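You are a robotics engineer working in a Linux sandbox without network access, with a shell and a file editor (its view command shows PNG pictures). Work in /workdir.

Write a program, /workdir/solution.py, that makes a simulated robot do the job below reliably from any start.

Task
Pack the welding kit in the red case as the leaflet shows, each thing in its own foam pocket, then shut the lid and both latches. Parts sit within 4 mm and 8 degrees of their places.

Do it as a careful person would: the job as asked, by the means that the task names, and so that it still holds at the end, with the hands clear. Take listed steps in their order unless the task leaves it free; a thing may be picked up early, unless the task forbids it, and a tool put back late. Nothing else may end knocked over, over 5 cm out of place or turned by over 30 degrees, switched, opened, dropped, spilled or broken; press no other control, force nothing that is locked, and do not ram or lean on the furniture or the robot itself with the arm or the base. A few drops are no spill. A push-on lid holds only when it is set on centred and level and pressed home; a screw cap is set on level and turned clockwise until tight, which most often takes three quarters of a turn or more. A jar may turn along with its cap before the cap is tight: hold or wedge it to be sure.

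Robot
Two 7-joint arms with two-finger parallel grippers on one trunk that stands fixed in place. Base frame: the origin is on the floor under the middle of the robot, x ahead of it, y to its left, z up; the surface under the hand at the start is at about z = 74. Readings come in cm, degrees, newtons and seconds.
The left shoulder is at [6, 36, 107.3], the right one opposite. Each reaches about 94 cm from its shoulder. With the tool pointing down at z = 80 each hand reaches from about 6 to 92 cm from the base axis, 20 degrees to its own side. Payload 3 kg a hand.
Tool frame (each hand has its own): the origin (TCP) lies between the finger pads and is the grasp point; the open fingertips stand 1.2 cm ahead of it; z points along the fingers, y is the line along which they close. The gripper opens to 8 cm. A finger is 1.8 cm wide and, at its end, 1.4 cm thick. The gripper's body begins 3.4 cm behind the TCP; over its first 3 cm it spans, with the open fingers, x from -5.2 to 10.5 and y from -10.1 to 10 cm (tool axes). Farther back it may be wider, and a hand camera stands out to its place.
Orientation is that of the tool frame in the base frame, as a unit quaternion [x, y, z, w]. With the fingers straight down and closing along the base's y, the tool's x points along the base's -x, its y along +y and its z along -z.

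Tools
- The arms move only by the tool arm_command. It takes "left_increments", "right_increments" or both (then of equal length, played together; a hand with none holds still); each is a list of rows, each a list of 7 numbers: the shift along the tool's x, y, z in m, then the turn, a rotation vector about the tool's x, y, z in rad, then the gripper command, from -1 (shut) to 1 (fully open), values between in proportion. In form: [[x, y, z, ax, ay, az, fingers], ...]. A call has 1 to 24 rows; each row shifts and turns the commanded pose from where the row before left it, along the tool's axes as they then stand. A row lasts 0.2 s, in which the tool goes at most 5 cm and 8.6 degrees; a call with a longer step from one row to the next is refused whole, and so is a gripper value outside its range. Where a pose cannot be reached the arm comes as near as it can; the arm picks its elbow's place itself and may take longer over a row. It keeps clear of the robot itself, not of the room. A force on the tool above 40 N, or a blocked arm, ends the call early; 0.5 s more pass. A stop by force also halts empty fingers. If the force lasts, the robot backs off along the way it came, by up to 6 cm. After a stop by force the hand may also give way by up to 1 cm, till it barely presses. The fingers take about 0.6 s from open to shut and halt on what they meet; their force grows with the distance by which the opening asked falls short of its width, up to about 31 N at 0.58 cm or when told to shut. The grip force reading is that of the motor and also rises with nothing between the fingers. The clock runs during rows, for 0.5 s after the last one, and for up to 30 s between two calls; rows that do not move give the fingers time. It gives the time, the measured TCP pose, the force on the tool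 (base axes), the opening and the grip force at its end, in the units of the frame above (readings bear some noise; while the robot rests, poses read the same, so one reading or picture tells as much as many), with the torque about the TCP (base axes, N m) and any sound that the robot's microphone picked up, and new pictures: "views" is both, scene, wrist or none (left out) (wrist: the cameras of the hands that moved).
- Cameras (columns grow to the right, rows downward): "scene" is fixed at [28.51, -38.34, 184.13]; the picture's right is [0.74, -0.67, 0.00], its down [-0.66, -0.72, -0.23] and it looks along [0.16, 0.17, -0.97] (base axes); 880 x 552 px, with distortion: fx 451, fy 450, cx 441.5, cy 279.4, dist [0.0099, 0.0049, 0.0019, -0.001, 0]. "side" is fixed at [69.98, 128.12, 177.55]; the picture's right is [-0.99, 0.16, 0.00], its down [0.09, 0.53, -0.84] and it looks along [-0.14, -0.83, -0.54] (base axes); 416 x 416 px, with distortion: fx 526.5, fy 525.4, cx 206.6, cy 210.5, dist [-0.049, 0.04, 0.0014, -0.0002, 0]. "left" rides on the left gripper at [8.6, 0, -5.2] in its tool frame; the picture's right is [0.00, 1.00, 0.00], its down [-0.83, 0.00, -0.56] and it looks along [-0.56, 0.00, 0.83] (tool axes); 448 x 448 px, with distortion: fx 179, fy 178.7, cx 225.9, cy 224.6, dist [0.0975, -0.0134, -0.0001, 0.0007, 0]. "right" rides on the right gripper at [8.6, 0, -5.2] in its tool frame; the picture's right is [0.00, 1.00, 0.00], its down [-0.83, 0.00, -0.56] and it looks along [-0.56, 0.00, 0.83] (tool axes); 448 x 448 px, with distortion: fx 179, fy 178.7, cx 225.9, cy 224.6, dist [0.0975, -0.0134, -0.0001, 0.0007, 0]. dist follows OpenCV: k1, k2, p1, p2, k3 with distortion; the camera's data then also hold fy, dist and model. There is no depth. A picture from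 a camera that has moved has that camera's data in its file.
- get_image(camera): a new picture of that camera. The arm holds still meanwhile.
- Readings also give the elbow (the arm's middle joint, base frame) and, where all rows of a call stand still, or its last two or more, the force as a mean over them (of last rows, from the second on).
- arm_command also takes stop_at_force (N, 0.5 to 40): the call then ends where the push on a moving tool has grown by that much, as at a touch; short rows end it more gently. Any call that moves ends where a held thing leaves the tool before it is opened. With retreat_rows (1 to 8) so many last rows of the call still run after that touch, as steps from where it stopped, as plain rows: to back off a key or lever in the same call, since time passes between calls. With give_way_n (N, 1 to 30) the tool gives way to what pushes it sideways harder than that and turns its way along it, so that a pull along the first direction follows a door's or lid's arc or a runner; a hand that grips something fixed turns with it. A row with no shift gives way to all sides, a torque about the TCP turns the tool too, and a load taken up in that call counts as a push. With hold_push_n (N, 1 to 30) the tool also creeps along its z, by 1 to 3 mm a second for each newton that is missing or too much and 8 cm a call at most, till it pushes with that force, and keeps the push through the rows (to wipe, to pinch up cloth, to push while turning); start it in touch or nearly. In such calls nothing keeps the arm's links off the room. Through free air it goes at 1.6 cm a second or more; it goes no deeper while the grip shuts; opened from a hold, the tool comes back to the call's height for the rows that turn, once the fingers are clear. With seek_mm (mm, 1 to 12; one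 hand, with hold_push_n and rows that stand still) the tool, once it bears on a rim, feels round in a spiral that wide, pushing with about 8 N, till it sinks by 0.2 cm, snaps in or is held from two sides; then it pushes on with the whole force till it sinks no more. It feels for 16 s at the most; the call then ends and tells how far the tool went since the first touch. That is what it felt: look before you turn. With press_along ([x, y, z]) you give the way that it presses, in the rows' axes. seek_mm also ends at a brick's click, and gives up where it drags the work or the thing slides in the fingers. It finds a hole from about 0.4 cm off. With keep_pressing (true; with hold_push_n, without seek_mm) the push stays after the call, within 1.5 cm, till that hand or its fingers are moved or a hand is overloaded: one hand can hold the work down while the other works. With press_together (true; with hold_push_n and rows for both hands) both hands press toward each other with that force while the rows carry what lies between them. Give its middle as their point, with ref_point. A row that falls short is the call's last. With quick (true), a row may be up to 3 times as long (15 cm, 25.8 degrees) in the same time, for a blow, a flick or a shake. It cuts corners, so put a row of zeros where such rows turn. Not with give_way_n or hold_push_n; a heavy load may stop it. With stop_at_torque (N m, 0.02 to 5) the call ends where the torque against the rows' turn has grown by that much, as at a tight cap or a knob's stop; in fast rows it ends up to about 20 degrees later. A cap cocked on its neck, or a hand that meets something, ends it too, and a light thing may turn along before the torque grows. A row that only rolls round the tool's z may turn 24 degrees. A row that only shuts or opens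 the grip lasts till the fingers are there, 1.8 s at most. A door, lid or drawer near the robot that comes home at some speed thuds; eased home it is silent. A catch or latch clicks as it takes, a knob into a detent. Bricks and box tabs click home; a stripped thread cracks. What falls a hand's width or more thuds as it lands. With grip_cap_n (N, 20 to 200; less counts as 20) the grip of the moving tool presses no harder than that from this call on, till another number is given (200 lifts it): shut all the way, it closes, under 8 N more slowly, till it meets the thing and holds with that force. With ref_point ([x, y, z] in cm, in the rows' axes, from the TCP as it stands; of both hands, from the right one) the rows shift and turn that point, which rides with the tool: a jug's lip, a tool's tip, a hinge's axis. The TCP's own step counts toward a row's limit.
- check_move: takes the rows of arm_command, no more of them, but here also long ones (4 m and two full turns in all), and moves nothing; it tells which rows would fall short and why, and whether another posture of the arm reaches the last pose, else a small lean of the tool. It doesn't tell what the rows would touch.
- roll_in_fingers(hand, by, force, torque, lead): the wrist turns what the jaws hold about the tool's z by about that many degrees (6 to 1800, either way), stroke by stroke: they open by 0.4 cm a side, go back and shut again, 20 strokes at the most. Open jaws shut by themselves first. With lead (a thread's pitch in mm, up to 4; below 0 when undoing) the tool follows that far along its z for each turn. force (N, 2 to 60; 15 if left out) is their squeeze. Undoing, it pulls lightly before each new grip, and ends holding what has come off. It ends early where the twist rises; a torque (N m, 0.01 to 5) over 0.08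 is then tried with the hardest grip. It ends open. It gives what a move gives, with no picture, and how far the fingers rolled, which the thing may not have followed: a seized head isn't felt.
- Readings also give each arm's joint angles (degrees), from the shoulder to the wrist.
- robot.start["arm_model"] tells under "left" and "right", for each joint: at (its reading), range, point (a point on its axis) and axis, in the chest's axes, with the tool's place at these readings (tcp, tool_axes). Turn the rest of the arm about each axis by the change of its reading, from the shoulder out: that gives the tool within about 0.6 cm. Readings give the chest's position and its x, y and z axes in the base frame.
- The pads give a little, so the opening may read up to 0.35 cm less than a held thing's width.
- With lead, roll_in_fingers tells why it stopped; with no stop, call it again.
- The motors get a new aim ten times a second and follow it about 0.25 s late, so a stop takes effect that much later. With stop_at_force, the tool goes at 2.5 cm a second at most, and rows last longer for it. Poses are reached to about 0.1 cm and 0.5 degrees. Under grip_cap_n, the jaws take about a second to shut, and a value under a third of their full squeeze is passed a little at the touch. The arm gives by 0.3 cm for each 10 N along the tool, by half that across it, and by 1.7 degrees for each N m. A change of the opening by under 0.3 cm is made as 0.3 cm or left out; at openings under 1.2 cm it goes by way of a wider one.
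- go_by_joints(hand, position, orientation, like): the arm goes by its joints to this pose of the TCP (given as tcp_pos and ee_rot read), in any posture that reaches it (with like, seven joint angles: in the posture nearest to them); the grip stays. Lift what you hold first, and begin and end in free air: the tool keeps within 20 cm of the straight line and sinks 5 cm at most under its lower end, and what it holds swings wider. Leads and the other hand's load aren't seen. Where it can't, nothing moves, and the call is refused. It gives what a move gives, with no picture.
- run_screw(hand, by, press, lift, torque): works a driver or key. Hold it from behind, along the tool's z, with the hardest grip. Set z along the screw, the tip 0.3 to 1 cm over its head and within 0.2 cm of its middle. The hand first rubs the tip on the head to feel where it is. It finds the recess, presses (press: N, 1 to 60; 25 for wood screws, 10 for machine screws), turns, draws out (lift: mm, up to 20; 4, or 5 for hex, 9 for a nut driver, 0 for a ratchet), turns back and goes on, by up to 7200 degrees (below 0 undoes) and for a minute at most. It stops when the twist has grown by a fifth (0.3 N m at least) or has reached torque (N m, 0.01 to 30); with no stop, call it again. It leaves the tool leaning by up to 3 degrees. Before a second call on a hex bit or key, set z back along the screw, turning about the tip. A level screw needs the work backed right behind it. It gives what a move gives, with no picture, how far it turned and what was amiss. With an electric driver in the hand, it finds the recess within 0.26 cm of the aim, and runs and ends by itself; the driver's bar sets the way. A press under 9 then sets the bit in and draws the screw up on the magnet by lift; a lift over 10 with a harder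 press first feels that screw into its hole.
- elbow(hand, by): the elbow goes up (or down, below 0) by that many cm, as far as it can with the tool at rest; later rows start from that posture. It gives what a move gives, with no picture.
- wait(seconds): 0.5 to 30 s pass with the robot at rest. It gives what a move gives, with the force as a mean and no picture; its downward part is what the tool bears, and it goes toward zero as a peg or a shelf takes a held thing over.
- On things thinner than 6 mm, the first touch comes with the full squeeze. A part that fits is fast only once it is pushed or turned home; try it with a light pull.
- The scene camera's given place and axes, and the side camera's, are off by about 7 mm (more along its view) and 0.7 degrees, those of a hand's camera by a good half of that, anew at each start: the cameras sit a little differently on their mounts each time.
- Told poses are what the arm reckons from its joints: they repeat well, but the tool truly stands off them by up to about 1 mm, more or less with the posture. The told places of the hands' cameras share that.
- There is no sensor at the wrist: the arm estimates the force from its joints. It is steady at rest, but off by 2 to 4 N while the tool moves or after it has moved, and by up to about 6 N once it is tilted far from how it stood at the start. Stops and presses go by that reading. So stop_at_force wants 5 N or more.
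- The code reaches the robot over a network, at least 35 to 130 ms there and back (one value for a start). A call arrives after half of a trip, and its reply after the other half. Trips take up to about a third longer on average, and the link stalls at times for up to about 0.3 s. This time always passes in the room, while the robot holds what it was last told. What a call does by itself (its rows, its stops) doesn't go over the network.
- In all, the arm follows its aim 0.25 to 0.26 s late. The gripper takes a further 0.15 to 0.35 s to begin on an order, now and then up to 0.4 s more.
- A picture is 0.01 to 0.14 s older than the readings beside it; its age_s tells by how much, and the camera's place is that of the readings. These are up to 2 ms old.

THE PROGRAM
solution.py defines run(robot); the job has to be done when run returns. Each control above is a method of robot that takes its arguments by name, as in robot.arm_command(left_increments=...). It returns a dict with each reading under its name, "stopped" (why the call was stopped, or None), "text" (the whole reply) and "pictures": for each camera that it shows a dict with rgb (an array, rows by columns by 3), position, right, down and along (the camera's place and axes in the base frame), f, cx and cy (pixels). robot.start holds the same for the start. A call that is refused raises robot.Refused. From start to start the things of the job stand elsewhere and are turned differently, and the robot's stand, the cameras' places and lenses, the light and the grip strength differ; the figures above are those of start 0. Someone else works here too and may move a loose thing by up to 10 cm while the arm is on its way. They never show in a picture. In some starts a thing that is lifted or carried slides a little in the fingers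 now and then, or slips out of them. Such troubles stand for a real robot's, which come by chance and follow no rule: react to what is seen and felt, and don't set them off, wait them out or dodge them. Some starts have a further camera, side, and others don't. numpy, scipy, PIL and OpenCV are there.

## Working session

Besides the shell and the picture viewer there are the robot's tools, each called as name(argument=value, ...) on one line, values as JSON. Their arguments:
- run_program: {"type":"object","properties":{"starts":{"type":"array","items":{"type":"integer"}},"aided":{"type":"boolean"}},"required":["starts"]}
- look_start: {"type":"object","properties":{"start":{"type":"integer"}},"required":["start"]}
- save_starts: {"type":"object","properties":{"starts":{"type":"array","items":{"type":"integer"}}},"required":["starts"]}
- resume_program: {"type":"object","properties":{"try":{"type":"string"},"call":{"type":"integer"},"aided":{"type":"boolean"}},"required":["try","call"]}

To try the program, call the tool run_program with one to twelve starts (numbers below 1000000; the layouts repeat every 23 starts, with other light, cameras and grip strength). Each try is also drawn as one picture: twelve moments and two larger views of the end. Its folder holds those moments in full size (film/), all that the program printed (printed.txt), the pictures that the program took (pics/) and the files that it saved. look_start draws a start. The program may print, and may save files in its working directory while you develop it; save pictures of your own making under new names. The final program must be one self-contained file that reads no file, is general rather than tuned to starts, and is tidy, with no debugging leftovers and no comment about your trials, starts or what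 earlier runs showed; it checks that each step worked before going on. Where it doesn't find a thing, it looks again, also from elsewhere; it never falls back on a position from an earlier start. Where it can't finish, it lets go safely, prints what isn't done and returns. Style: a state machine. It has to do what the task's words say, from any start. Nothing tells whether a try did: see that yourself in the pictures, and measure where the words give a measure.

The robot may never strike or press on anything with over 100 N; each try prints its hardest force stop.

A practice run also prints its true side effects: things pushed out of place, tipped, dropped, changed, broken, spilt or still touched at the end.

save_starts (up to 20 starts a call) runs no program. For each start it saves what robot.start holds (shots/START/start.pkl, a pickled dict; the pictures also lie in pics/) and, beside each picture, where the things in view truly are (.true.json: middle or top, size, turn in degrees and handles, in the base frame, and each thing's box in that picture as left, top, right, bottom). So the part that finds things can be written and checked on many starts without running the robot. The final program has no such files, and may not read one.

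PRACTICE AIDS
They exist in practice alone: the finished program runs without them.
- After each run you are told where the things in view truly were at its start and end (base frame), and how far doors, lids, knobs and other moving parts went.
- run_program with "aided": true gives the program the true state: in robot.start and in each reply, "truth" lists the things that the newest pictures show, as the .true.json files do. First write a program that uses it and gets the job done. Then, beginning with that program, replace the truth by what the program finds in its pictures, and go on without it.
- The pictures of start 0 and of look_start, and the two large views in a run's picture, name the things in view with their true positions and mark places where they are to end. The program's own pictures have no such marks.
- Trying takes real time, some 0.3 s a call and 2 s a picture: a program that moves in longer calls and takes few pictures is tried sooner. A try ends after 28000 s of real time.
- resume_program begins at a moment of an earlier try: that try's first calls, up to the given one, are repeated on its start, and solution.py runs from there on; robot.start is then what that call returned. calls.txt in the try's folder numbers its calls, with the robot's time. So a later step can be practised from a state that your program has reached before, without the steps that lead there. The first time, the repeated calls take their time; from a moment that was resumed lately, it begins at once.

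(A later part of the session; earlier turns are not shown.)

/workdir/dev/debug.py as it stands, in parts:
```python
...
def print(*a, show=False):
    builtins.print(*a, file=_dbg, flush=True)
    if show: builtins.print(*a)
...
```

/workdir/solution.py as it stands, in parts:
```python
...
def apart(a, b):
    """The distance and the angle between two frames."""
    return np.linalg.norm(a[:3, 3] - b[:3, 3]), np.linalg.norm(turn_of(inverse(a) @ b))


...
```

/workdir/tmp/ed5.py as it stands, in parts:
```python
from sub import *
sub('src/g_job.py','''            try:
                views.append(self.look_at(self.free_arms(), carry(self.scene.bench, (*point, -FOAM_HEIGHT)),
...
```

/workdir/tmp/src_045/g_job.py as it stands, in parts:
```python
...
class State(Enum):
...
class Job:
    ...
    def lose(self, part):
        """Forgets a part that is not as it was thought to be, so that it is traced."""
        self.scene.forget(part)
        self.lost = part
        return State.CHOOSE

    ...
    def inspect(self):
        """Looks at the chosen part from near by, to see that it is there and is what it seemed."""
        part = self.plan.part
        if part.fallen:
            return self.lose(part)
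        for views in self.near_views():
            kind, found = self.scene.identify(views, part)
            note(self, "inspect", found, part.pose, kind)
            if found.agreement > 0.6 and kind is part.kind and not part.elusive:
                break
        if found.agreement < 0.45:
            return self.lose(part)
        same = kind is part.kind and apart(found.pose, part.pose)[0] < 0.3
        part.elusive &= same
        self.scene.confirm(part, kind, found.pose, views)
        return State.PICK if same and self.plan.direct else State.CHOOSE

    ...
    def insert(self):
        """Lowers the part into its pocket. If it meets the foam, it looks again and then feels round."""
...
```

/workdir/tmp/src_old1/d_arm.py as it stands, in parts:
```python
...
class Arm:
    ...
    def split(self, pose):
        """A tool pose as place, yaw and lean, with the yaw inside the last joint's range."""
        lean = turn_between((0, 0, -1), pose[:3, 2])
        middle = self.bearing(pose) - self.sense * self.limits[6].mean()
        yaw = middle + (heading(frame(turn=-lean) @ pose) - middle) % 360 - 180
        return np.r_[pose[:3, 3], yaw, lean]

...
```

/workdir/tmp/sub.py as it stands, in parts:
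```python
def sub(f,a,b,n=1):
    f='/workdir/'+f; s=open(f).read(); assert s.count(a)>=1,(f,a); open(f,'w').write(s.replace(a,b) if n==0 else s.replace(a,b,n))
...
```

View /workdir/tmp/m.png

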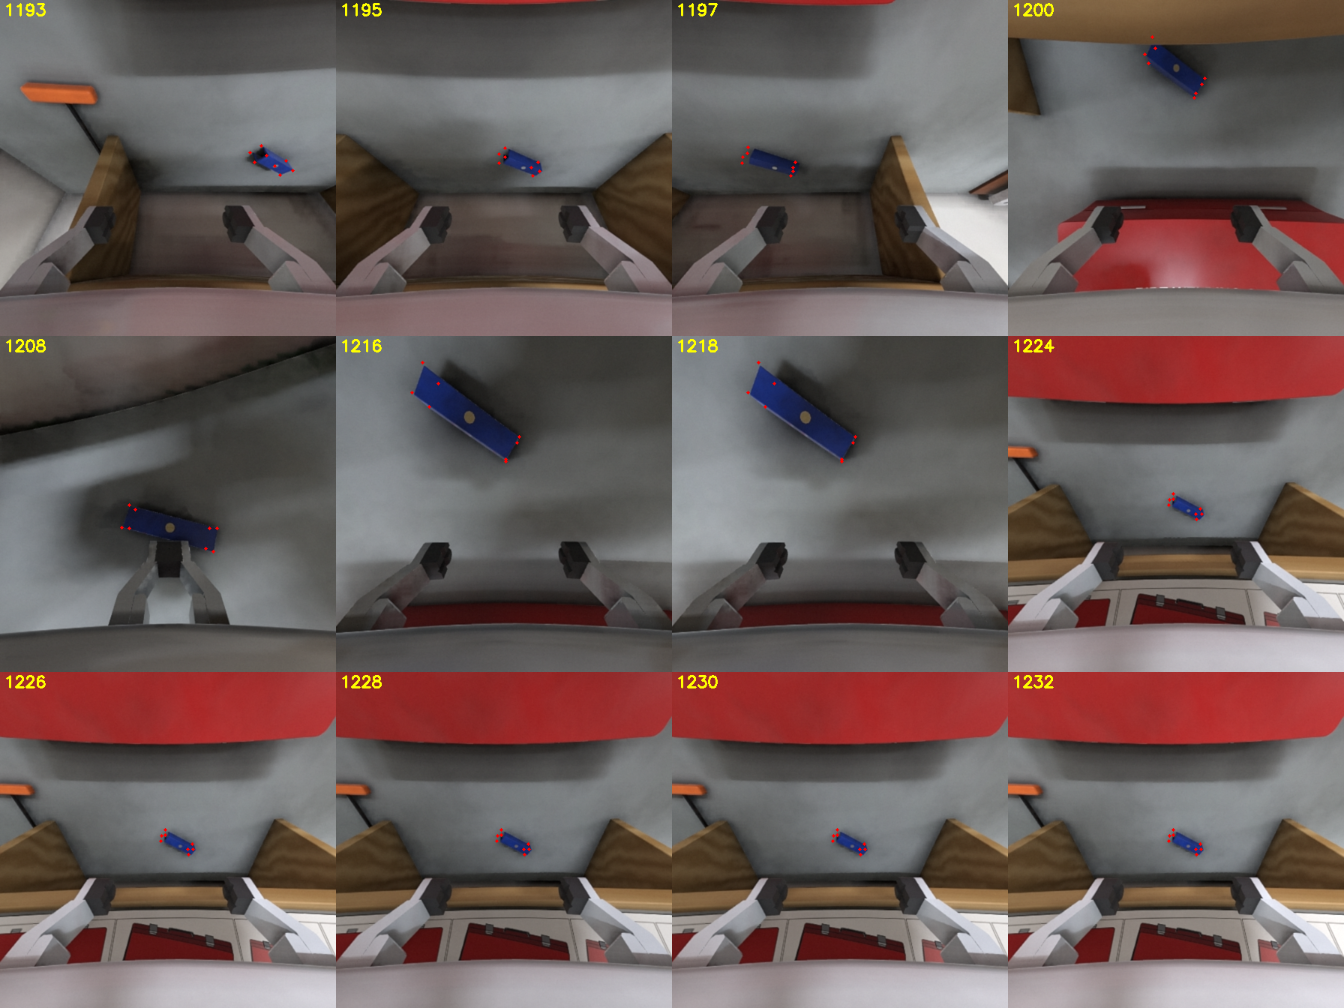

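```bash
cd /workdir; grep -n "^def fit" -A62 src/c_vision.py | head -90; sed -n 43,110p src/c_vision.py
```

```text
109:def fit(views, model, pose, doubt, reaches, solids=(), axes=np.eye(4), arm=None):
110-    """Fits a thing's frame to the edges of its model, and the mount of an arm's camera if one is given.
111-
112-    The doubt tells how far the thing may be shifted along the axes, and turned about them. They start from its origin.
113-    """
114-    pivot = shift(*pose[:3, 3]) @ axes
115-    rest = inverse(pivot) @ pose
116-    doubt = np.r_[doubt, [0.3] * 3 + [0.5] * 3 if arm else []]
117-    values = np.r_[np.zeros(6), np.r_[arm.mount[:3, 3], turn_of(arm.mount)] if arm else []]
118-
119-    def placed(v):
120-        return pivot @ frame(v[:3], v[3:6]) @ rest
121-
122-    def misses(v):
123-        now, mount = placed(v), frame(v[6:9], v[9:]) if arm else None
124-        return np.concatenate([
125-            ((view.project(carry(now, points), view.tool @ arm.camera @ mount if arm else None) - found) * across).sum(1)
126-            for view, points, found, across, _ in matches])
127-
128-    for reach in reaches:
129-        pose, matches = placed(values), []
130-        for view in views:
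131-            edges = model(carry(inverse(pose), view.eye))
132-            points, along, out, contrast = (column[view.sees(carry(pose, edges[0]), solids)] for column in edges)
133-            if len(points):
134-                matches.append((view, points, *view.edges(
135-                    carry(pose, points), along @ pose[:3, :3].T, out @ pose[:3, :3].T, contrast, reach)))
136-        if not matches:
137-            return Fit(pose)
138-        clear = np.concatenate([match[-1] for match in matches])
139-        values = adjust(misses, 2 * clear, values, doubt, max(0.6, reach / 2))
140-        if arm:
141-            arm.mount = frame(values[6:9], values[9:])
142-    play = 0.025 if len({view.arm for view in views}) == 1 else 0.06
143-    slack = np.concatenate([0.3 + play * view.focal[0] / np.linalg.norm(carry(pose, points) - view.eye, axis=1)
144-                            for view, points, *_ in matches])
145-    return Fit(placed(values), np.mean(clear * np.clip(2 - np.abs(misses(values)) / slack, 0, 1)), len(clear))
146-
147-
148-def slide(views, model, pose, reach, solids=()):
149-    """The frame shifted on the level, by up to reach, to where its model's edges show best; and how well."""
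150-    shifts = plane_points(np.eye(4), *[np.linspace(-reach, reach, 15)] * 2, 0).reshape(-1, 1, 3)
151-    scores = [np.zeros((len(shifts), 10))]
152-    for view in views:
153-        edges = carry_edges(pose, model(carry(inverse(pose), view.eye)))
154-        points, along, out, contrast = (column[view.sees(edges[0], solids)][::2] for column in edges)
155-        if len(points):
156-            pixels, across = view.project(points + shifts), view.across(points, along, out)
157-            inner, outer = view.sample(pixels - 1.3 * across), view.sample(pixels + 1.3 * across)
158-            scores.append(np.clip(step_of(outer - inner, contrast) / ((outer + inner).mean(-1) + 0.3) / 0.08, -0.5, 1))
159-    scores = np.hstack(scores).mean(1)
160-    return shift(*shifts[scores.argmax(), 0]) @ pose, scores.max()
161-
162-
163-def plane_points(pose, xs, ys, z):
164-    return carry(pose, np.stack([*np.meshgrid(xs, ys), np.full((len(ys), len(xs)), z)], -1))
165-
166-
167-def redness(colours):
168-    red, green, blue = np.moveaxis(colours, -1, 0)
169-    return np.clip(((red - np.maximum(green, blue)) / (red + 0.1) - 0.25) * 5, 0, 1) * (green < 1.4 * blue + 0.05)
170-
171-
        bent = [x * gain + 2 * p1 * x * y + p2 * (r + 2 * x * x), y * gain + 2 * p2 * x * y + p1 * (r + 2 * y * y)]
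        return np.stack(bent, -1) * self.focal + self.centre

    def sample(self, pixels):
        pixels = pixels.astype(np.float32)
        return cv2.remap(self.image, pixels[..., 0], pixels[..., 1], cv2.INTER_CUBIC, None, cv2.BORDER_REPLICATE)

    def sees(self, points, solids=(), grow=0.15):
        pixels = self.project(points)
        inside = ((pixels > 5) & (pixels < np.array(self.image.shape[1::-1]) - 6)).all(-1)
        inside &= (points - self.eye) @ self.pose[:3, 2] > 2
        inside[inside] = ~(hidden(self.cover, self.eye, points[inside], 0.3)
                           | hidden(solids, self.eye, points[inside], grow))
        return inside

    def light(self, points, solids):
        """How light it is where these points show; not a number if they are hidden."""
        points = points[self.sees(points, solids)]
        return np.median(self.sample(self.project(points[None]))) if len(points) else np.nan

    def across(self, points, along, out):
        """The way out across each edge in the picture."""
        pixels = self.project(points)
        across = unit(self.project(points + 0.01 * along) - pixels)[:, ::-1] * (1, -1)
        return across * np.sign(((self.project(points + 0.01 * out) - pixels) * across).sum(1, keepdims=True) + 1e-12)

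    def edges(self, points, along, out, contrast, reach):
        """Looks across each model edge, up to reach pixels, for the strongest step of its contrast.

        Gives where that lies, the way across the edge and how clear the step is, from 0 to 1.
        """
        pixels, across = self.project(points), self.across(points, along, out)
        tangent = across[:, ::-1] * (1, -1)
        offsets = np.arange(-round(reach * 4) - 4, round(reach * 4) + 5) / 4
        lines = pixels[:, None] + offsets[:, None] * across[:, None]
        colours = sum(self.sample(lines + side * tangent[:, None]) for side in (-1, 0, 1)) / 3
        steps = step_of(colours[:, 6:] - colours[:, :-6], contrast[:, None])
        best, rows = steps[:, 1:-1].argmax(1) + 1, np.arange(len(points))
        before, peak, after = (steps[rows, best + k] for k in (-1, 0, 1))
        clear = np.clip(peak / (colours.mean((1, 2)) + 0.15) / 0.04 - 0.4, 0, 1) * (peak >= np.maximum(before, after))
        offset = offsets[best + 3] + (clear > 0) * (after - before) / (8 * np.abs(2 * peak - before - after) + 1e-9)
        return pixels + offset[:, None] * across, across, clear


def adjust(misses, weights, start, doubt, scale):
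    """The values near zero, within their doubt, that make the misses (pixels) small; outliers count little."""
    values = start.copy()
    for _ in range(3):
        miss = misses(values)
        slopes = np.stack([(misses(values + step) - miss) / 1e-3 for step in np.eye(len(values)) * 1e-3], 1)
        weighted = slopes.T * weights / (1 + (miss / scale) ** 2) ** 2
        values -= np.linalg.solve(weighted @ slopes + np.diag(doubt ** -2), weighted @ miss + values / doubt ** 2)
    return values


@dataclass
class Fit:
    """A fitted frame, the share of the edges in view that agree with it, and how many were in view."""
    pose: np.ndarray
    agreement: float = 0.0
    count: int = 0

    def merit(self, bar=0.3):
        return (self.agreement - bar) * self.count


def fit(views, model, pose, doubt, reaches, solids=(), axes=np.eye(4), arm=None):
    """Fits a thing's frame to the edges of its model, and the mount of an arm's camera if one is given.
```

```bash
cd /workdir; cat > tmp/e154.py <<'EOF'
import sys; sys.path.insert(0,'tmp')
from sub import sub
sub('src/g_job.py','''        if found.agreement < 0.45:
            return self.lose(part)
        same = kind is part.kind and apart(found.pose, part.pose)[0] < 0.3
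''','''        off = apart(found.pose, part.pose)[0]
        keeps_turning_up = self.visits[State.TRACE] > 1 and off < 0.5
        if found.agreement < (0.25 if keeps_turning_up else 0.45):
            return self.lose(part)
        same = kind is part.kind and off < 0.3
''')
sub('src/g_job.py','''        """Looks at the chosen part from near by, to see that it is there and is what it seemed."""
''','''        """Looks at the chosen part from near by, to see that it is there and is what it seemed.

        Edges show badly in deep shade, so less is asked of a part that is traced to the same place again and again.
        """
''')
EOF
python tmp/e154.py; grep -n "visits" src/g_job.py; ./build.sh dev/debug.py; cd tmp; (timeout 100 bash allfake.sh 20 | tail -4); cd ..; ./final.sh; python -c "import solution; print('ok')"; python -m pyflakes solution.py 2>&1 | head; awk 'length>125' solution.py | wc -l; cp solution.py tmp/clean_046.py; rm -rf tmp/src_046; cp -r src tmp/src_046
```

```text
44:        self.visits = Counter()
49:        while state is not State.FINISH and self.visits[state] < self.PATIENCE.get(state, 30):
51:            self.visits[state] += 1
306:        scene, kind, turn = self.scene, self.pocket.kind, self.visits[State.SEARCH]
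361:        keeps_turning_up = self.visits[State.TRACE] > 1 and off < 0.5
476:            self.visits.clear()
511:            if not self.sits_well(pocket, views, 0.55) and pocket not in self.visits:
512:                self.visits[pocket] += 1
539:            further = 0.2 if "click" in arm.sounds else 0.5 + 0.15 * self.visits[State.LATCH]
ok
python3.13: No module named pyflakes
0
```

run_program(starts=[319,312,276,279,280,287,290,291,293,294])

```text
start 319: the program ran to its end; ended at 1913 s after 946 calls; force stops 0; side effects: none; picture: runs/046_start319/film.png
truly, at the start (base frame, cm): finished welder with tied flex middle [37.6, -69.6, 76.9], turned 180.0 degrees; small cup die middle [39.1, -9.3, 75.5], turned 16.0 degrees; small nose die middle [39.8, 11.0, 75.7], turned 77.0 degrees; medium cup die middle [62.6, -18.2, 75.6], turned 80.0 degrees; medium nose die middle [33.3, -4.0, 75.8], turned -79.0 degrees; large cup die middle [43.0, -0.8, 75.7], turned 146.0 degrees; large nose die middle [21.5, 4.3, 75.9], turned 72.0 degrees; die bolt middle [27.2, -11.1, 75.6], turned -123.0 degrees; die bolt middle [24.3, -36.0, 75.6], turned -66.0 degrees; die bolt middle [28.2, -1.3, 75.6], turned 139.0 degrees; white trial coupler middle [22.9, -15.1, 75.7], turned -114.0 degrees; white trial coupler middle [56.0, 0.7, 75.7], turned -25.0 degrees; blue stand foot middle [67.1, -3.5, 75.1], turned -113.0 degrees; blue stand foot middle [62.5, -27.5, 75.1], turned -148.0 degrees; yellow tape measure middle [23.5, -50.1, 75.3], turned 8.0 degrees; pipe marker middle [66.5, -46.4, 74.7], turned -20.0 degrees
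truly, at the end (base frame, cm): finished welder with tied flex middle [47.5, -30.6, 77.5], turned -89.0 degrees; small cup die middle [38.5, -18.5, 76.1], turned -43.0 degrees; small nose die middle [33.1, -18.5, 76.3], turned 78.0 degrees; medium cup die middle [38.6, -23.7, 76.2], turned 51.0 degrees; medium nose die middle [33.2, -23.8, 76.4], turned -78.0 degrees; large cup die middle [38.7, -29.9, 76.3], turned 177.0 degrees; large nose die middle [33.2, -30.0, 76.5], turned 73.0 degrees; die bolt middle [44.4, -49.1, 76.2], turned 178.0 degrees; die bolt middle [44.5, -46.9, 76.2], turned 146.0 degrees; white trial coupler middle [44.8, -21.9, 76.3], turned 173.0 degrees; white trial coupler middle [44.7, -18.2, 76.3], turned -113.0 degrees; blue stand foot middle [40.1, -42.5, 76.3], turned 91.0 degrees; blue stand foot middle [33.4, -42.6, 76.3], turned 91.0 degrees; yellow tape measure middle [49.9, -49.0, 76.3], turned -89.0 degrees; pipe marker middle [36.3, -35.2, 76.2], turned -89.0 degrees; orange die key middle [36.7, -45.4, 76.2], turned -89.0 degrees
PICK: the stand foot has slipped out of the fingers
The kit is packed, the lid shut and both latches closed.

start 312: the program ran to its end; ended at 2487 s after 1230 calls; force stops 0; side effects: none; picture: runs/046_start312/film.png
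truly, at the start (base frame, cm): finished welder with tied flex middle [48.9, -65.1, 76.9], turned -177.0 degrees; small cup die middle [75.8, -10.5, 75.5], turned -20.0 degrees; medium cup die middle [32.8, -4.3, 75.6], turned -84.0 degrees; medium nose die middle [48.5, 7.7, 75.8], turned 152.0 degrees; large cup die middle [41.3, 15.8, 75.7], turned -170.0 degrees; large nose die middle [76.4, 1.0, 75.9], turned 70.0 degrees; die bolt middle [42.1, 4.7, 75.6], turned 133.0 degrees; die bolt middle [41.7, -5.5, 75.6], turned 20.0 degrees; die bolt middle [28.3, 4.8, 75.6], turned 25.0 degrees; white trial coupler middle [66.5, -6.0, 75.7], turned 158.0 degrees; white trial coupler middle [67.9, 5.3, 75.7], turned -48.0 degrees; blue stand foot middle [52.2, -1.9, 75.1], turned -131.0 degrees; blue stand foot middle [74.2, -28.1, 75.1], turned 59.0 degrees; yellow tape measure middle [42.4, -54.5, 75.3], turned -101.0 degrees; pipe marker middle [72.4, -43.7, 74.7], turned -161.0 degrees; orange die key middle [71.5, -57.3, 74.8], turned 180.0 degrees
truly, at the end (base frame, cm): finished welder with tied flex middle [52.1, -25.8, 77.5], turned -90.0 degrees; small cup die middle [43.3, -13.4, 76.1], turned -90.0 degrees; small nose die middle [38.0, -13.4, 76.3], turned 6.0 degrees; medium cup die middle [43.3, -18.7, 76.2], turned -113.0 degrees; medium nose die middle [37.9, -18.6, 76.4], turned 152.0 degrees; large cup die middle [43.3, -24.8, 76.3], turned -170.0 degrees; large nose die middle [37.9, -24.8, 76.5], turned 160.0 degrees; die bolt middle [48.7, -41.9, 76.2], turned -51.0 degrees; die bolt middle [48.8, -44.3, 76.2], turned 84.0 degrees; die bolt middle [48.8, -46.3, 76.2], turned -65.0 degrees; white trial coupler middle [49.5, -17.0, 76.3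], turned 159.0 degrees; white trial coupler middle [49.5, -13.1, 76.3], turned -178.0 degrees; blue stand foot middle [37.8, -37.4, 76.3], turned 90.0 degrees; blue stand foot middle [44.6, -37.4, 76.3], turned 90.0 degrees; yellow tape measure middle [54.2, -44.1, 76.3], turned -91.0 degrees; pipe marker middle [41.0, -30.2, 76.2], turned -90.0 degrees
INSERT: the coupler has slipped out of the fingers
INSERT: the marker has slipped out of the fingers
The kit is packed, the lid shut and both latches closed.

start 276: the program ran to its end; ended at 1649 s after 818 calls; force stops 0; side effects: none; picture: runs/046_start276/film.png
truly, at the start (base frame, cm): finished welder with tied flex middle [44.7, -55.5, 76.9], turned 179.0 degrees; small cup die middle [54.6, 12.8, 75.5], turned -18.0 degrees; small nose die middle [27.8, 17.7, 75.7], turned 136.0 degrees; medium cup die middle [68.0, 7.4, 75.6], turned 143.0 degrees; medium nose die middle [30.3, 6.5, 75.8], turned 162.0 degrees; large cup die middle [65.6, 23.6, 75.7], turned -96.0 degrees; large nose die middle [37.2, 8.1, 75.9], turned -159.0 degrees; die bolt middle [28.9, -8.3, 75.6], turned -85.0 degrees; die bolt middle [32.8, 21.6, 75.6], turned -173.0 degrees; die bolt middle [49.8, 12.8, 75.6], turned 63.0 degrees; white trial coupler middle [46.3, 22.7, 75.7], turned -27.0 degrees; white trial coupler middle [49.1, 6.4, 75.7], turned -142.0 degrees; blue stand foot middle [58.5, 5.4, 75.1], turned -30.0 degrees; blue stand foot middle [62.9, -3.7, 75.1], turned -110.0 degrees; yellow tape measure middle [31.0, -43.3, 75.3], turned -111.0 degrees; pipe marker middle [51.0, -45.2, 74.7], turned 112.0 degrees
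truly, at the end (base frame, cm): finished welder with tied flex middle [52.0, -15.7, 77.5], turned -90.0 degrees; small cup die middle [43.3, -3.3, 76.1], turned 42.0 degrees; small nose die middle [37.9, -3.3, 76.3], turned 136.0 degrees; medium cup die middle [43.3, -8.6, 76.2], turned -131.0 degrees; medium nose die middle [37.9, -8.6, 76.4], turned 162.0 degrees; large cup die middle [43.3, -14.7, 76.3], turned -126.0 degrees; large nose die middle [37.8, -14.7, 76.5], turned -159.0 degrees; die bolt middle [48.6, -34.2, 76.2], turned -27.0 degrees; die bolt middle [48.7, -32.0, 76.2], turned -128.0 degrees; die bolt middle [48.7, -36.4, 76.2], turned 164.0 degrees; white trial coupler middle [49.5, -3.2, 76.3], turned -117.0 degrees; white trial coupler middle [49.5, -7.0, 76.3], turned 128.0 degrees; blue stand foot middle [37.6, -27.5, 76.3], turned -90.0 degrees; blue stand foot middle [44.5, -27.5, 76.3], turned -90.0 degrees; yellow tape measure middle [54.1, -34.1, 76.3], turned -89.0 degrees; pipe marker middle [41.0, -20.0, 76.2], turned -90.0 degrees
SET_DOWN: the stand foot has slipped out of the fingers
The kit is packed, the lid shut and both latches closed.

start 279: the program ran to its end; ended at 2573 s after 1162 calls; force stops 0; side effects: none; picture: runs/046_start279/film.png
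truly, at the start (base frame, cm): finished welder with tied flex middle [52.7, -43.5, 76.9], turned 179.0 degrees; small cup die middle [46.9, 14.0, 75.5], turned 14.0 degrees; small nose die middle [66.7, 33.5, 75.7], turned 105.0 degrees; medium cup die middle [74.8, 11.7, 75.6], turned 4.0 degrees; medium nose die middle [42.6, 22.8, 75.8], turned 168.0 degrees; large cup die middle [53.3, 23.4, 75.7], turned -93.0 degrees; large nose die middle [38.7, -4.2, 75.9], turned 127.0 degrees; die bolt middle [48.0, 24.0, 75.6], turned -86.0 degrees; die bolt middle [64.1, 15.0, 75.6], turned 23.0 degrees; die bolt middle [49.8, 42.1, 75.6], turned 146.0 degrees; white trial coupler middle [80.8, 17.1, 75.7], turned -172.0 degrees; white trial coupler middle [73.9, 24.9, 75.7], turned -43.0 degrees; blue stand foot middle [84.6, -3.8, 75.1], turned -74.0 degrees; blue stand foot middle [46.8, 35.2, 75.1], turned -163.0 degrees; pipe marker middle [51.2, -34.5, 74.7], turned -96.0 degrees; orange die key middle [78.4, -40.5, 74.8], turned 78.0 degrees
truly, at the end (base frame, cm): finished welder with tied flex middle [62.0, -5.6, 77.5], turned -90.0 degrees; small cup die middle [53.2, 6.8, 76.1], turned 0.0 degrees; small nose die middle [47.9, 6.7, 76.3], turned 105.0 degrees; medium cup die middle [53.3, 1.5, 76.2], turned 97.0 degrees; medium nose die middle [47.9, 1.4, 76.4], turned 168.0 degrees; large cup die middle [53.4, -4.7, 76.3], turned -63.0 degrees; large nose die middle [47.9, -4.7, 76.5], turned 127.0 degrees; die bolt middle [58.8, -24.1, 76.2], turned 34.0 degrees; die bolt middle [58.6, -26.3, 76.2], turned -67.0 degrees; die bolt middle [58.7, -21.9, 76.2], turned 146.0 degrees; white trial coupler middle [59.4, 7.0, 76.3], turned 53.0 degrees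; white trial coupler middle [59.5, 3.1, 76.3], turned 84.0 degrees; blue stand foot middle [54.6, -17.5, 76.3], turned 90.0 degrees; blue stand foot middle [47.7, -17.4, 76.3], turned 90.0 degrees; yellow tape measure middle [64.1, -24.0, 76.3], turned -90.0 degrees; pipe marker middle [50.9, -10.1, 76.2], turned -89.0 degrees
truly, parts that move: left latch of the red case turns from 0 (shut) to 80 (open) degrees: 75 at the start, 66.3 to 75 on the way, 66.3 at the end; right latch of the red case turns from 0 (shut) to 80 (open) degrees: 75 at the start, 65.6 to 75 on the way, 65.6 at the end; lid of the red case turns from 0 (shut) to 105 (open) degrees: 105 at the start, 105 to 105 on the way, 105 at the end
SET_DOWN: the stand foot has slipped out of the fingers
PICK: the left arm did not get through (stopped in row 10 (left hand): the force on the tool changed by as much as was asked; the commanded pose now lies on the row's line, as far along as the tool got)
PICK: the welder has slipped out of the fingers
INSERT: the welder has slipped out of the fingers
INSERT: the coupler has slipped out of the fingers
INSERT: the tape measure has slipped out of the fingers
The kit is packed, the lid shut and both latches closed.

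start 280: the program ran to its end; ended at 1397 s after 714 calls; force stops 0; side effects: none; picture: runs/046_start280/film.png
truly, at the start (base frame, cm): finished welder with tied flex middle [52.6, -44.3, 76.9], turned -179.0 degrees; small cup die middle [39.1, 10.1, 75.5], turned -80.0 degrees; small nose die middle [54.8, 20.7, 75.7], turned 41.0 degrees; medium cup die middle [61.7, 27.5, 75.6], turned -86.0 degrees; medium nose die middle [39.1, 2.8, 75.8], turned -159.0 degrees; large cup die middle [46.6, 23.4, 75.7], turned -104.0 degrees; large nose die middle [55.4, 31.4, 75.9], turned -78.0 degrees; die bolt middle [38.7, 31.6, 75.6], turned -13.0 degrees; die bolt middle [59.3, 13.0, 75.6], turned -121.0 degrees; die bolt middle [42.7, 14.5, 75.6], turned 152.0 degrees; white trial coupler middle [39.3, 19.7, 75.7], turned 91.0 degrees; white trial coupler middle [47.4, 15.8, 75.7], turned -44.0 degrees; blue stand foot middle [68.1, 20.9, 75.1], turned -94.0 degrees; blue stand foot middle [79.2, 18.6, 75.1], turned -87.0 degrees; yellow tape measure middle [47.6, -33.2, 75.3], turned -88.0 degrees; pipe marker middle [86.9, -13.3, 74.7], turned 42.0 degrees
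truly, at the end (base frame, cm): finished welder with tied flex middle [62.1, -5.6, 77.5], turned -90.0 degrees; small cup die middle [53.4, 6.7, 76.1], turned -19.0 degrees; small nose die middle [47.9, 6.8, 76.3], turned 38.0 degrees; medium cup die middle [53.4, 1.4, 76.2], turned -56.0 degrees; medium nose die middle [47.9, 1.5, 76.4], turned -160.0 degrees; large cup die middle [53.3, -4.6, 76.3], turned -104.0 degrees; large nose die middle [47.9, -4.6, 76.5], turned -78.0 degrees; die bolt middle [58.8, -26.3, 76.2], turned -118.0 degrees; die bolt middle [58.7, -24.1, 76.2], turned -122.0 degrees; die bolt middle [58.7, -21.9, 76.2], turned 152.0 degrees; white trial coupler middle [59.6, 3.1, 76.3], turned 1.0 degrees; white trial coupler middle [59.6, 6.9, 76.3], turned -134.0 degrees; blue stand foot middle [47.7, -17.3, 76.3], turned 89.0 degrees; blue stand foot middle [54.6, -17.4, 76.3], turned 90.0 degrees; yellow tape measure middle [64.1, -24.1, 76.3], turned -92.0 degrees; pipe marker middle [50.8, -10.0, 76.2], turned -90.0 degrees
The kit is packed, the lid shut and both latches closed.

start 287: the program ran to its end; ended at 1422 s after 705 calls; force stops 0; side effects: none; picture: runs/046_start287/film.png
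truly, at the start (base frame, cm): finished welder with tied flex middle [56.1, -54.8, 76.9], turned 178.0 degrees; small cup die middle [39.3, 0.7, 75.5], turned 139.0 degrees; small nose die middle [39.9, -12.4, 75.7], turned -118.0 degrees; medium cup die middle [41.0, 7.4, 75.6], turned 180.0 degrees; medium nose die middle [50.6, 5.9, 75.8], turned 169.0 degrees; large cup die middle [69.1, 7.4, 75.7], turned -28.0 degrees; large nose die middle [70.3, 16.5, 75.9], turned -5.0 degrees; die bolt middle [39.5, 15.9, 75.6], turned -92.0 degrees; die bolt middle [61.2, 11.7, 75.6], turned -6.0 degrees; die bolt middle [36.5, 5.8, 75.6], turned 71.0 degrees; white trial coupler middle [58.1, 7.3, 75.7], turned 99.0 degrees; white trial coupler middle [78.4, 14.3, 75.7], turned -41.0 degrees; blue stand foot middle [80.2, -7.4, 75.1], turned 22.0 degrees; blue stand foot middle [57.3, 15.2, 75.1], turned 96.0 degrees; yellow tape measure middle [42.7, -43.8, 75.3], turned -79.0 degrees; pipe marker middle [63.3, -45.3, 74.7], turned -83.0 degrees
truly, at the end (base frame, cm): finished welder with tied flex middle [62.1, -15.6, 77.5], turned -90.0 degrees; small cup die middle [53.3, -3.3, 76.1], turned -161.0 degrees; small nose die middle [47.9, -3.3, 76.3], turned -120.0 degrees; medium cup die middle [53.4, -8.6, 76.2], turned 150.0 degrees; medium nose die middle [47.9, -8.6, 76.4], turned 169.0 degrees; large cup die middle [53.4, -14.7, 76.3], turned -28.0 degrees; large nose die middle [47.9, -14.7, 76.5], turned -5.0 degrees; die bolt middle [58.7, -36.2, 76.2], turned -167.0 degrees; die bolt middle [58.7, -34.0, 76.2], turned 53.0 degrees; die bolt middle [58.7, -31.9, 76.2], turned 72.0 degrees; white trial coupler middle [59.5, -6.9, 76.3], turned 40.0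 degrees; white trial coupler middle [59.5, -3.0, 76.3], turned -131.0 degrees; blue stand foot middle [54.6, -27.3, 76.3], turned 90.0 degrees; blue stand foot middle [47.8, -27.3, 76.3], turned 90.0 degrees; yellow tape measure middle [64.1, -34.0, 76.3], turned -92.0 degrees; pipe marker middle [50.9, -20.0, 76.2], turned -90.0 degrees
The kit is packed, the lid shut and both latches closed.

start 290: the program ran to its end; ended at 2049 s after 995 calls; force stops 1, the hardest at 40 N; side effects: none; picture: runs/046_start290/film.png
truly, at the start (base frame, cm): finished welder with tied flex middle [42.9, -43.0, 76.9], turned 180.0 degrees; small cup die middle [53.2, 34.4, 75.5], turned 162.0 degrees; small nose die middle [42.7, 21.1, 75.7], turned -29.0 degrees; medium cup die middle [51.3, 26.7, 75.6], turned 0.0 degrees; medium nose die middle [29.1, -2.1, 75.8], turned -15.0 degrees; large cup die middle [27.2, 35.8, 75.7], turned 61.0 degrees; large nose die middle [33.0, 15.2, 75.9], turned 96.0 degrees; die bolt middle [34.5, 36.4, 75.6], turned -80.0 degrees; die bolt middle [53.9, 21.4, 75.6], turned -146.0 degrees; die bolt middle [57.2, 13.6, 75.6], turned 53.0 degrees; white trial coupler middle [29.5, 28.6, 75.7], turned -88.0 degrees; white trial coupler middle [33.4, 23.5, 75.7], turned 46.0 degrees; blue stand foot middle [74.8, 7.8, 75.1], turned 130.0 degrees; blue stand foot middle [43.9, 13.4, 75.1], turned -173.0 degrees; yellow tape measure middle [32.3, -33.1, 75.3], turned 89.0 degrees; pipe marker middle [42.8, -31.4, 74.7], turned -84.0 degrees
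truly, at the end (base frame, cm): finished welder with tied flex middle [52.2, -5.6, 77.5], turned -90.0 degrees; small cup die middle [43.4, 6.7, 76.1], turned 103.0 degrees; small nose die middle [37.9, 6.6, 76.3], turned -30.0 degrees; medium cup die middle [43.3, 1.3, 76.2], turned -30.0 degrees; medium nose die middle [38.0, 1.3, 76.4], turned -15.0 degrees; large cup die middle [43.5, -4.8, 76.3], turned 31.0 degrees; large nose die middle [38.0, -4.8, 76.5], turned 96.0 degrees; die bolt middle [48.9, -21.8, 76.2], turned -81.0 degrees; die bolt middle [48.9, -24.1, 76.2], turned 154.0 degrees; die bolt middle [48.9, -26.2, 76.2], turned -37.0 degrees; white trial coupler middle [49.6, 3.1, 76.3], turned 3.0 degrees; white trial coupler middle [49.5, 6.9, 76.3], turned -43.0 degrees; blue stand foot middle [44.8, -17.4, 76.3], turned 90.0 degrees; yellow tape measure middle [54.4, -24.0, 76.3], turned -90.0 degrees; pipe marker middle [41.1, -10.1, 76.2], turned -89.0 degrees; orange die key middle [41.4, -20.3, 76.2], turned -90.0 degrees
PICK: the fingers closed to 0.0 cm on the stand foot
PICK: the fingers closed to 0.0 cm on the stand foot
INSPECT: the left arm did not get through (stopped (left hand): the force on the tool passed its limit at 40 N (the readings are from after the stop); the commanded pose is now the measured one)
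PICK: the left arm did not get through (stopped in row 3 (left hand): the force on the tool changed by as much as was asked; the commanded pose now lies on the row's line, as far along as the tool got)
The kit is packed, the lid shut and both latches closed.

start 291: the program ran to its end; ended at 1540 s after 794 calls; force stops 0; side effects: none; picture: runs/046_start291/film.png
truly, at the start (base frame, cm): finished welder with tied flex middle [56.2, -37.4, 76.9], turned 175.0 degrees; small cup die middle [38.8, 29.2, 75.5], turned -155.0 degrees; small nose die middle [73.3, 35.1, 75.7], turned 24.0 degrees; medium cup die middle [64.0, 26.8, 75.6], turned -45.0 degrees; medium nose die middle [74.2, 19.9, 75.8], turned -83.0 degrees; large cup die middle [56.2, 18.3, 75.7], turned -59.0 degrees; large nose die middle [48.6, 14.2, 75.9], turned 0.0 degrees; die bolt middle [40.8, 36.2, 75.6], turned 144.0 degrees; die bolt middle [49.8, 41.3, 75.6], turned -102.0 degrees; die bolt middle [62.0, 34.6, 75.6], turned -129.0 degrees; white trial coupler middle [39.6, 20.2, 75.7], turned -10.0 degrees; white trial coupler middle [46.9, 35.1, 75.7], turned 171.0 degrees; blue stand foot middle [65.0, 19.1, 75.1], turned 37.0 degrees; blue stand foot middle [84.6, 4.9, 75.1], turned -80.0 degrees; yellow tape measure middle [38.9, 1.2, 75.3], turned 71.0 degrees; pipe marker middle [38.7, -14.0, 74.7], turned -12.0 degrees
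truly, at the end (base frame, cm): finished welder with tied flex middle [62.1, -5.7, 77.5], turned -90.0 degrees; small cup die middle [53.3, 6.7, 76.1], turned -102.0 degrees; small nose die middle [47.9, 6.6, 76.3], turned 99.0 degrees; medium cup die middle [53.3, 1.3, 76.2], turned -45.0 degrees; medium nose die middle [47.9, 1.3, 76.4], turned -38.0 degrees; large cup die middle [53.3, -4.7, 76.3], turned -89.0 degrees; large nose die middle [47.9, -4.7, 76.5], turned -1.0 degrees; die bolt middle [58.8, -22.0, 76.2], turned 142.0 degrees; die bolt middle [58.6, -26.3, 76.2], turned 168.0 degrees; die bolt middle [58.9, -24.1, 76.2], turned -80.0 degrees; white trial coupler middle [59.5, 3.0, 76.3], turned -85.0 degrees; white trial coupler middle [59.4, 6.9, 76.3], turned 81.0 degrees; blue stand foot middle [47.8, -17.5, 76.3], turned -90.0 degrees; blue stand foot middle [54.6, -17.5, 76.3], turned -90.0 degrees; yellow tape measure middle [64.2, -24.1, 76.3], turned -91.0 degrees; pipe marker middle [51.0, -10.0, 76.2], turned -90.0 degrees
PICK: the stand foot has slipped out of the fingers
The kit is packed, the lid shut and both latches closed.

start 293: the program ran to its end; ended at 1634 s after 834 calls; force stops 1, the hardest at 40 N; side effects: none; picture: runs/046_start293/film.png
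truly, at the start (base frame, cm): finished welder with tied flex middle [42.9, -45.2, 76.9], turned 178.0 degrees; small cup die middle [49.6, 28.4, 75.5], turned 161.0 degrees; small nose die middle [30.6, 17.4, 75.7], turned 26.0 degrees; medium cup die middle [29.2, 6.9, 75.6], turned -107.0 degrees; medium nose die middle [29.9, 36.1, 75.8], turned -159.0 degrees; large cup die middle [56.9, 21.3, 75.7], turned 76.0 degrees; large nose die middle [48.9, 17.8, 75.9], turned 63.0 degrees; die bolt middle [64.4, 35.9, 75.6], turned -136.0 degrees; die bolt middle [73.3, 22.3, 75.6], turned 113.0 degrees; die bolt middle [28.6, 1.8, 75.6], turned -31.0 degrees; white trial coupler middle [57.7, 29.9, 75.7], turned -164.0 degrees; white trial coupler middle [37.8, 22.3, 75.7], turned 102.0 degrees; blue stand foot middle [70.9, -10.2, 75.1], turned 106.0 degrees; blue stand foot middle [69.5, 1.0, 75.1], turned -13.0 degrees; pipe marker middle [49.1, -32.2, 74.7], turned 103.0 degrees; orange die key middle [75.7, -37.9, 74.8], turned 168.0 degrees
truly, at the end (base frame, cm): finished welder with tied flex middle [52.1, -5.7, 77.5], turned -90.0 degrees; small cup die middle [43.4, 6.7, 76.1], turned 103.0 degrees; small nose die middle [37.9, 6.6, 76.3], turned 26.0 degrees; medium cup die middle [43.3, 1.4, 76.2], turned -106.0 degrees; medium nose die middle [38.0, 1.4, 76.4], turned -159.0 degrees; large cup die middle [43.4, -4.8, 76.3], turned 112.0 degrees; large nose die middle [37.9, -4.7, 76.5], turned 63.0 degrees; die bolt middle [48.9, -24.0, 76.2], turned -105.0 degrees; die bolt middle [48.8, -26.3, 76.2], turned 69.0 degrees; die bolt middle [48.9, -22.0, 76.2], turned -31.0 degrees; white trial coupler middle [49.6, 6.9, 76.3], turned 105.0 degrees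; white trial coupler middle [49.6, 3.1, 76.3], turned 15.0 degrees; blue stand foot middle [44.6, -17.4, 76.3], turned -90.0 degrees; blue stand foot middle [37.9, -17.4, 76.3], turned -90.0 degrees; yellow tape measure middle [54.2, -24.1, 76.3], turned -92.0 degrees; pipe marker middle [41.1, -10.1, 76.2], turned -90.0 degrees
The kit is packed, the lid shut and both latches closed.

start 294: the program ran to its end; ended at 1547 s after 754 calls; force stops 0; side effects: none; picture: runs/046_start294/film.png
truly, at the start (base frame, cm): finished welder with tied flex middle [48.2, -61.0, 76.9], turned 2.0 degrees; small cup die middle [67.7, 18.6, 75.5], turned 152.0 degrees; small nose die middle [32.6, -20.4, 75.7], turned -147.0 degrees; medium cup die middle [39.8, 1.4, 75.6], turned 173.0 degrees; medium nose die middle [33.0, -1.5, 75.8], turned -143.0 degrees; large cup die middle [48.6, 5.9, 75.7], turned -108.0 degrees; large nose die middle [65.9, 0.7, 75.9], turned 39.0 degrees; die bolt middle [46.1, 20.4, 75.6], turned -125.0 degrees; die bolt middle [72.1, -2.8, 75.6], turned 77.0 degrees; die bolt middle [58.4, 19.5, 75.6], turned -67.0 degrees; white trial coupler middle [60.9, 11.9, 75.7], turned 177.0 degrees; white trial coupler middle [51.2, 14.4, 75.7], turned -7.0 degrees; blue stand foot middle [38.2, 19.6, 75.1], turned 18.0 degrees; blue stand foot middle [77.7, 10.9, 75.1], turned 97.0 degrees; yellow tape measure middle [47.8, -49.9, 75.3], turned -118.0 degrees; pipe marker middle [70.0, -58.3, 74.7], turned 75.0 degrees
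truly, at the end (base frame, cm): finished welder with tied flex middle [57.0, -20.5, 77.5], turned -90.0 degrees; small cup die middle [48.3, -8.2, 76.1], turned 47.0 degrees; small nose die middle [42.9, -8.2, 76.3], turned -147.0 degrees; medium cup die middle [48.3, -13.6, 76.2], turned 143.0 degrees; medium nose die middle [43.0, -13.6, 76.4], turned -143.0 degrees; large cup die middle [48.4, -19.6, 76.3], turned -107.0 degrees; large nose die middle [42.9, -19.6, 76.5], turned 84.0 degrees; die bolt middle [53.7, -36.8, 76.2], turned -125.0 degrees; die bolt middle [53.8, -41.2, 76.2], turned 168.0 degrees; die bolt middle [53.8, -38.9, 76.2], turned -7.0 degrees; white trial coupler middle [54.4, -8.0, 76.3], turned 87.0 degrees; white trial coupler middle [54.5, -11.8, 76.3], turned -98.0 degrees; blue stand foot middle [42.8, -32.3, 76.3], turned -90.0 degrees; blue stand foot middle [49.6, -32.2, 76.3], turned 90.0 degrees; yellow tape measure middle [59.2, -39.0, 76.3], turned -90.0 degrees; pipe marker middle [45.9, -25.0, 76.2], turned -90.0 degrees
The kit is packed, the lid shut and both latches closed.
```

```bash
cd /workdir; cmp solution.py tmp/clean_046.py && echo same; ls runs/046_start319 runs/046_start319/film; python - <<'EOF'
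from PIL import Image
print(Image.open('runs/046_start319/film.png').size)
EOF
```

```text
same
runs/046_start319:
calls.txt
film
film.png
pics
printed.txt
solution.py

runs/046_start319/film:
00_0s.png
01_61s.png
02_99s.png
03_187s.png
04_292s.png
05_458s.png
06_629s.png
07_867s.png
08_1087s.png
09_1340s.png
10_1567s.png
11_1913s.png
(1280, 1000)
```

View /workdir/runs/046_start279/film.png

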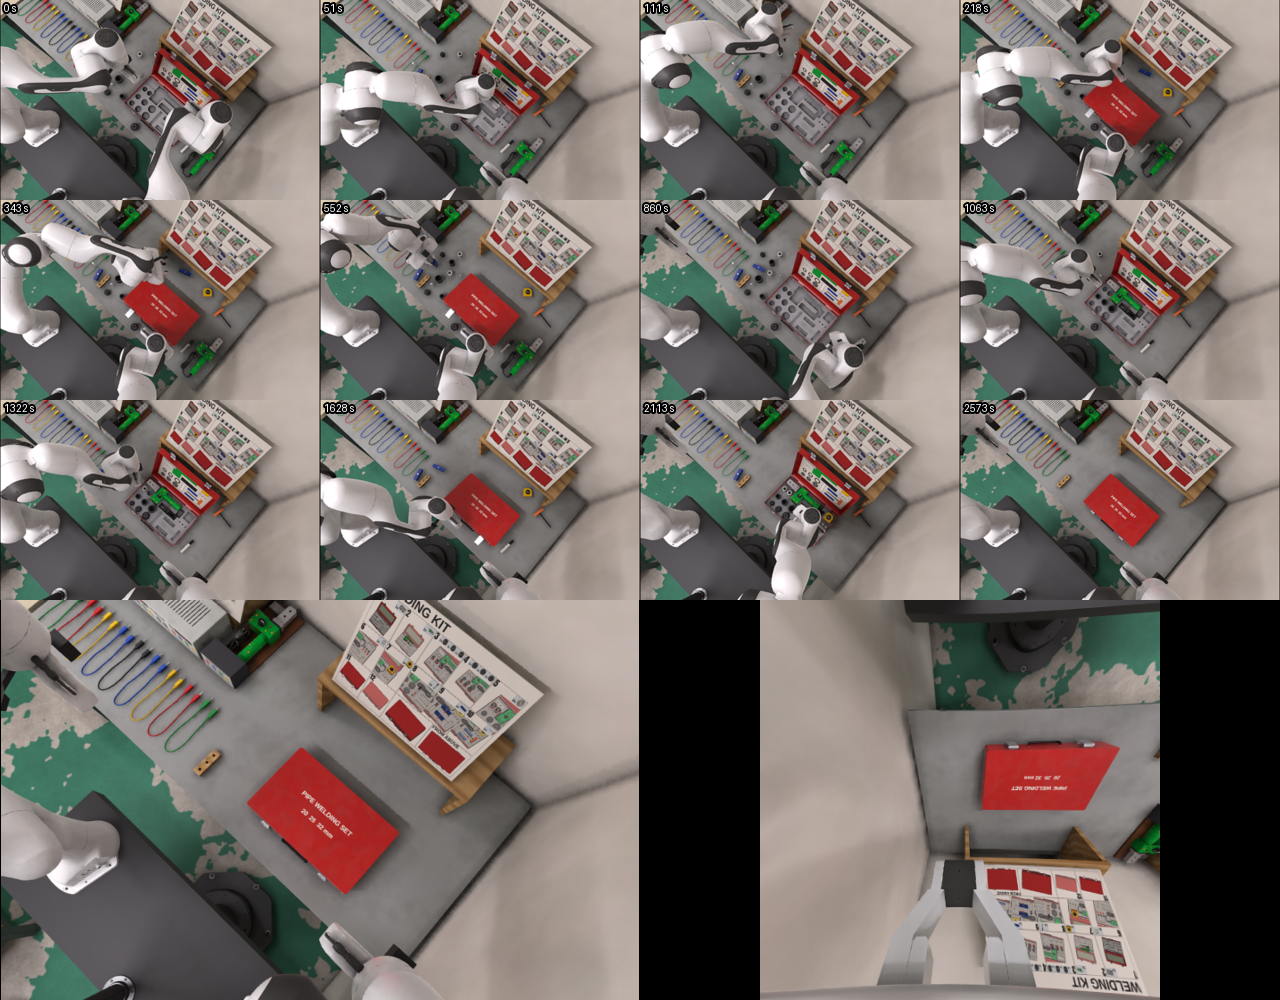

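```bash
cd /workdir; python - <<'EOF'
from PIL import Image, ImageDraw
import numpy as np, glob, json, os
starts=[319,312,276,279,280,287,290,291,293,294]
W=Image.new('RGB',(1600,1500))
for i,s in enumerate(starts):
    im=Image.open(f'runs/046_start{s}/film.png').convert('RGB')
    a=im.crop((120,620,600,1000)).resize((400,300)); b=im.crop((760,600,1160,1000)).resize((400,400)).crop((0,30,400,330))
    x,y=(i%2)*800,(i//2)*300
    W.paste(a,(x,y)); W.paste(b,(x+400,y)); ImageDraw.Draw(W).text((x+5,y+5),str(s),fill=(255,255,0))
W.save('tmp/ends.png')
# last wrist picture that looks down on the open, full case
W=Image.new('RGB',(1792,1344))
for i,s in enumerate(starts):
    fs=sorted([f for f in glob.glob(f'runs/046_start{s}/pics/*.png') if f.endswith(('_left.png','_right.png'))],key=lambda f:int(os.path.basename(f).split('_')[0]))
    best=None
    for f in fs[::-1][:25]:
        a=np.array(Image.open(f).convert('RGB')).astype(int)
        g=((a[...,1]>a[...,0]+35)&(a[...,1]>a[...,2]+25)).sum(); b=((a[...,2]>a[...,0]+35)&(a[...,2]>a[...,1]+20)).sum(); o=((a[...,0]>170)&(a[...,1]>70)&(a[...,1]<140)&(a[...,2]<70)).sum()
        if g>600 and b>500 and o>150: best=f; break
    print(s,best)
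    if best:
        x,y=(i%4)*448,(i//4)*448; W.paste(Image.open(best).convert('RGB'),(x,y)); ImageDraw.Draw(W).text((x+5,y+5),str(s),fill=(255,255,0))
W.save('tmp/full.png')
EOF
grep -n -i "debug\|note(\|truth\|open(\|trial\|start [0-9]\|pickle" solution.py | head; wc -l solution.py
```

```text
319 runs/046_start319/pics/977_left.png
312 runs/046_start312/pics/1265_left.png
276 runs/046_start276/pics/845_right.png
279 runs/046_start279/pics/1197_right.png
280 runs/046_start280/pics/737_right.png
287 runs/046_start287/pics/735_right.png
290 runs/046_start290/pics/1023_right.png
291 runs/046_start291/pics/819_right.png
293 runs/046_start293/pics/858_right.png
294 runs/046_start294/pics/780_right.png
2553 solution.py
```

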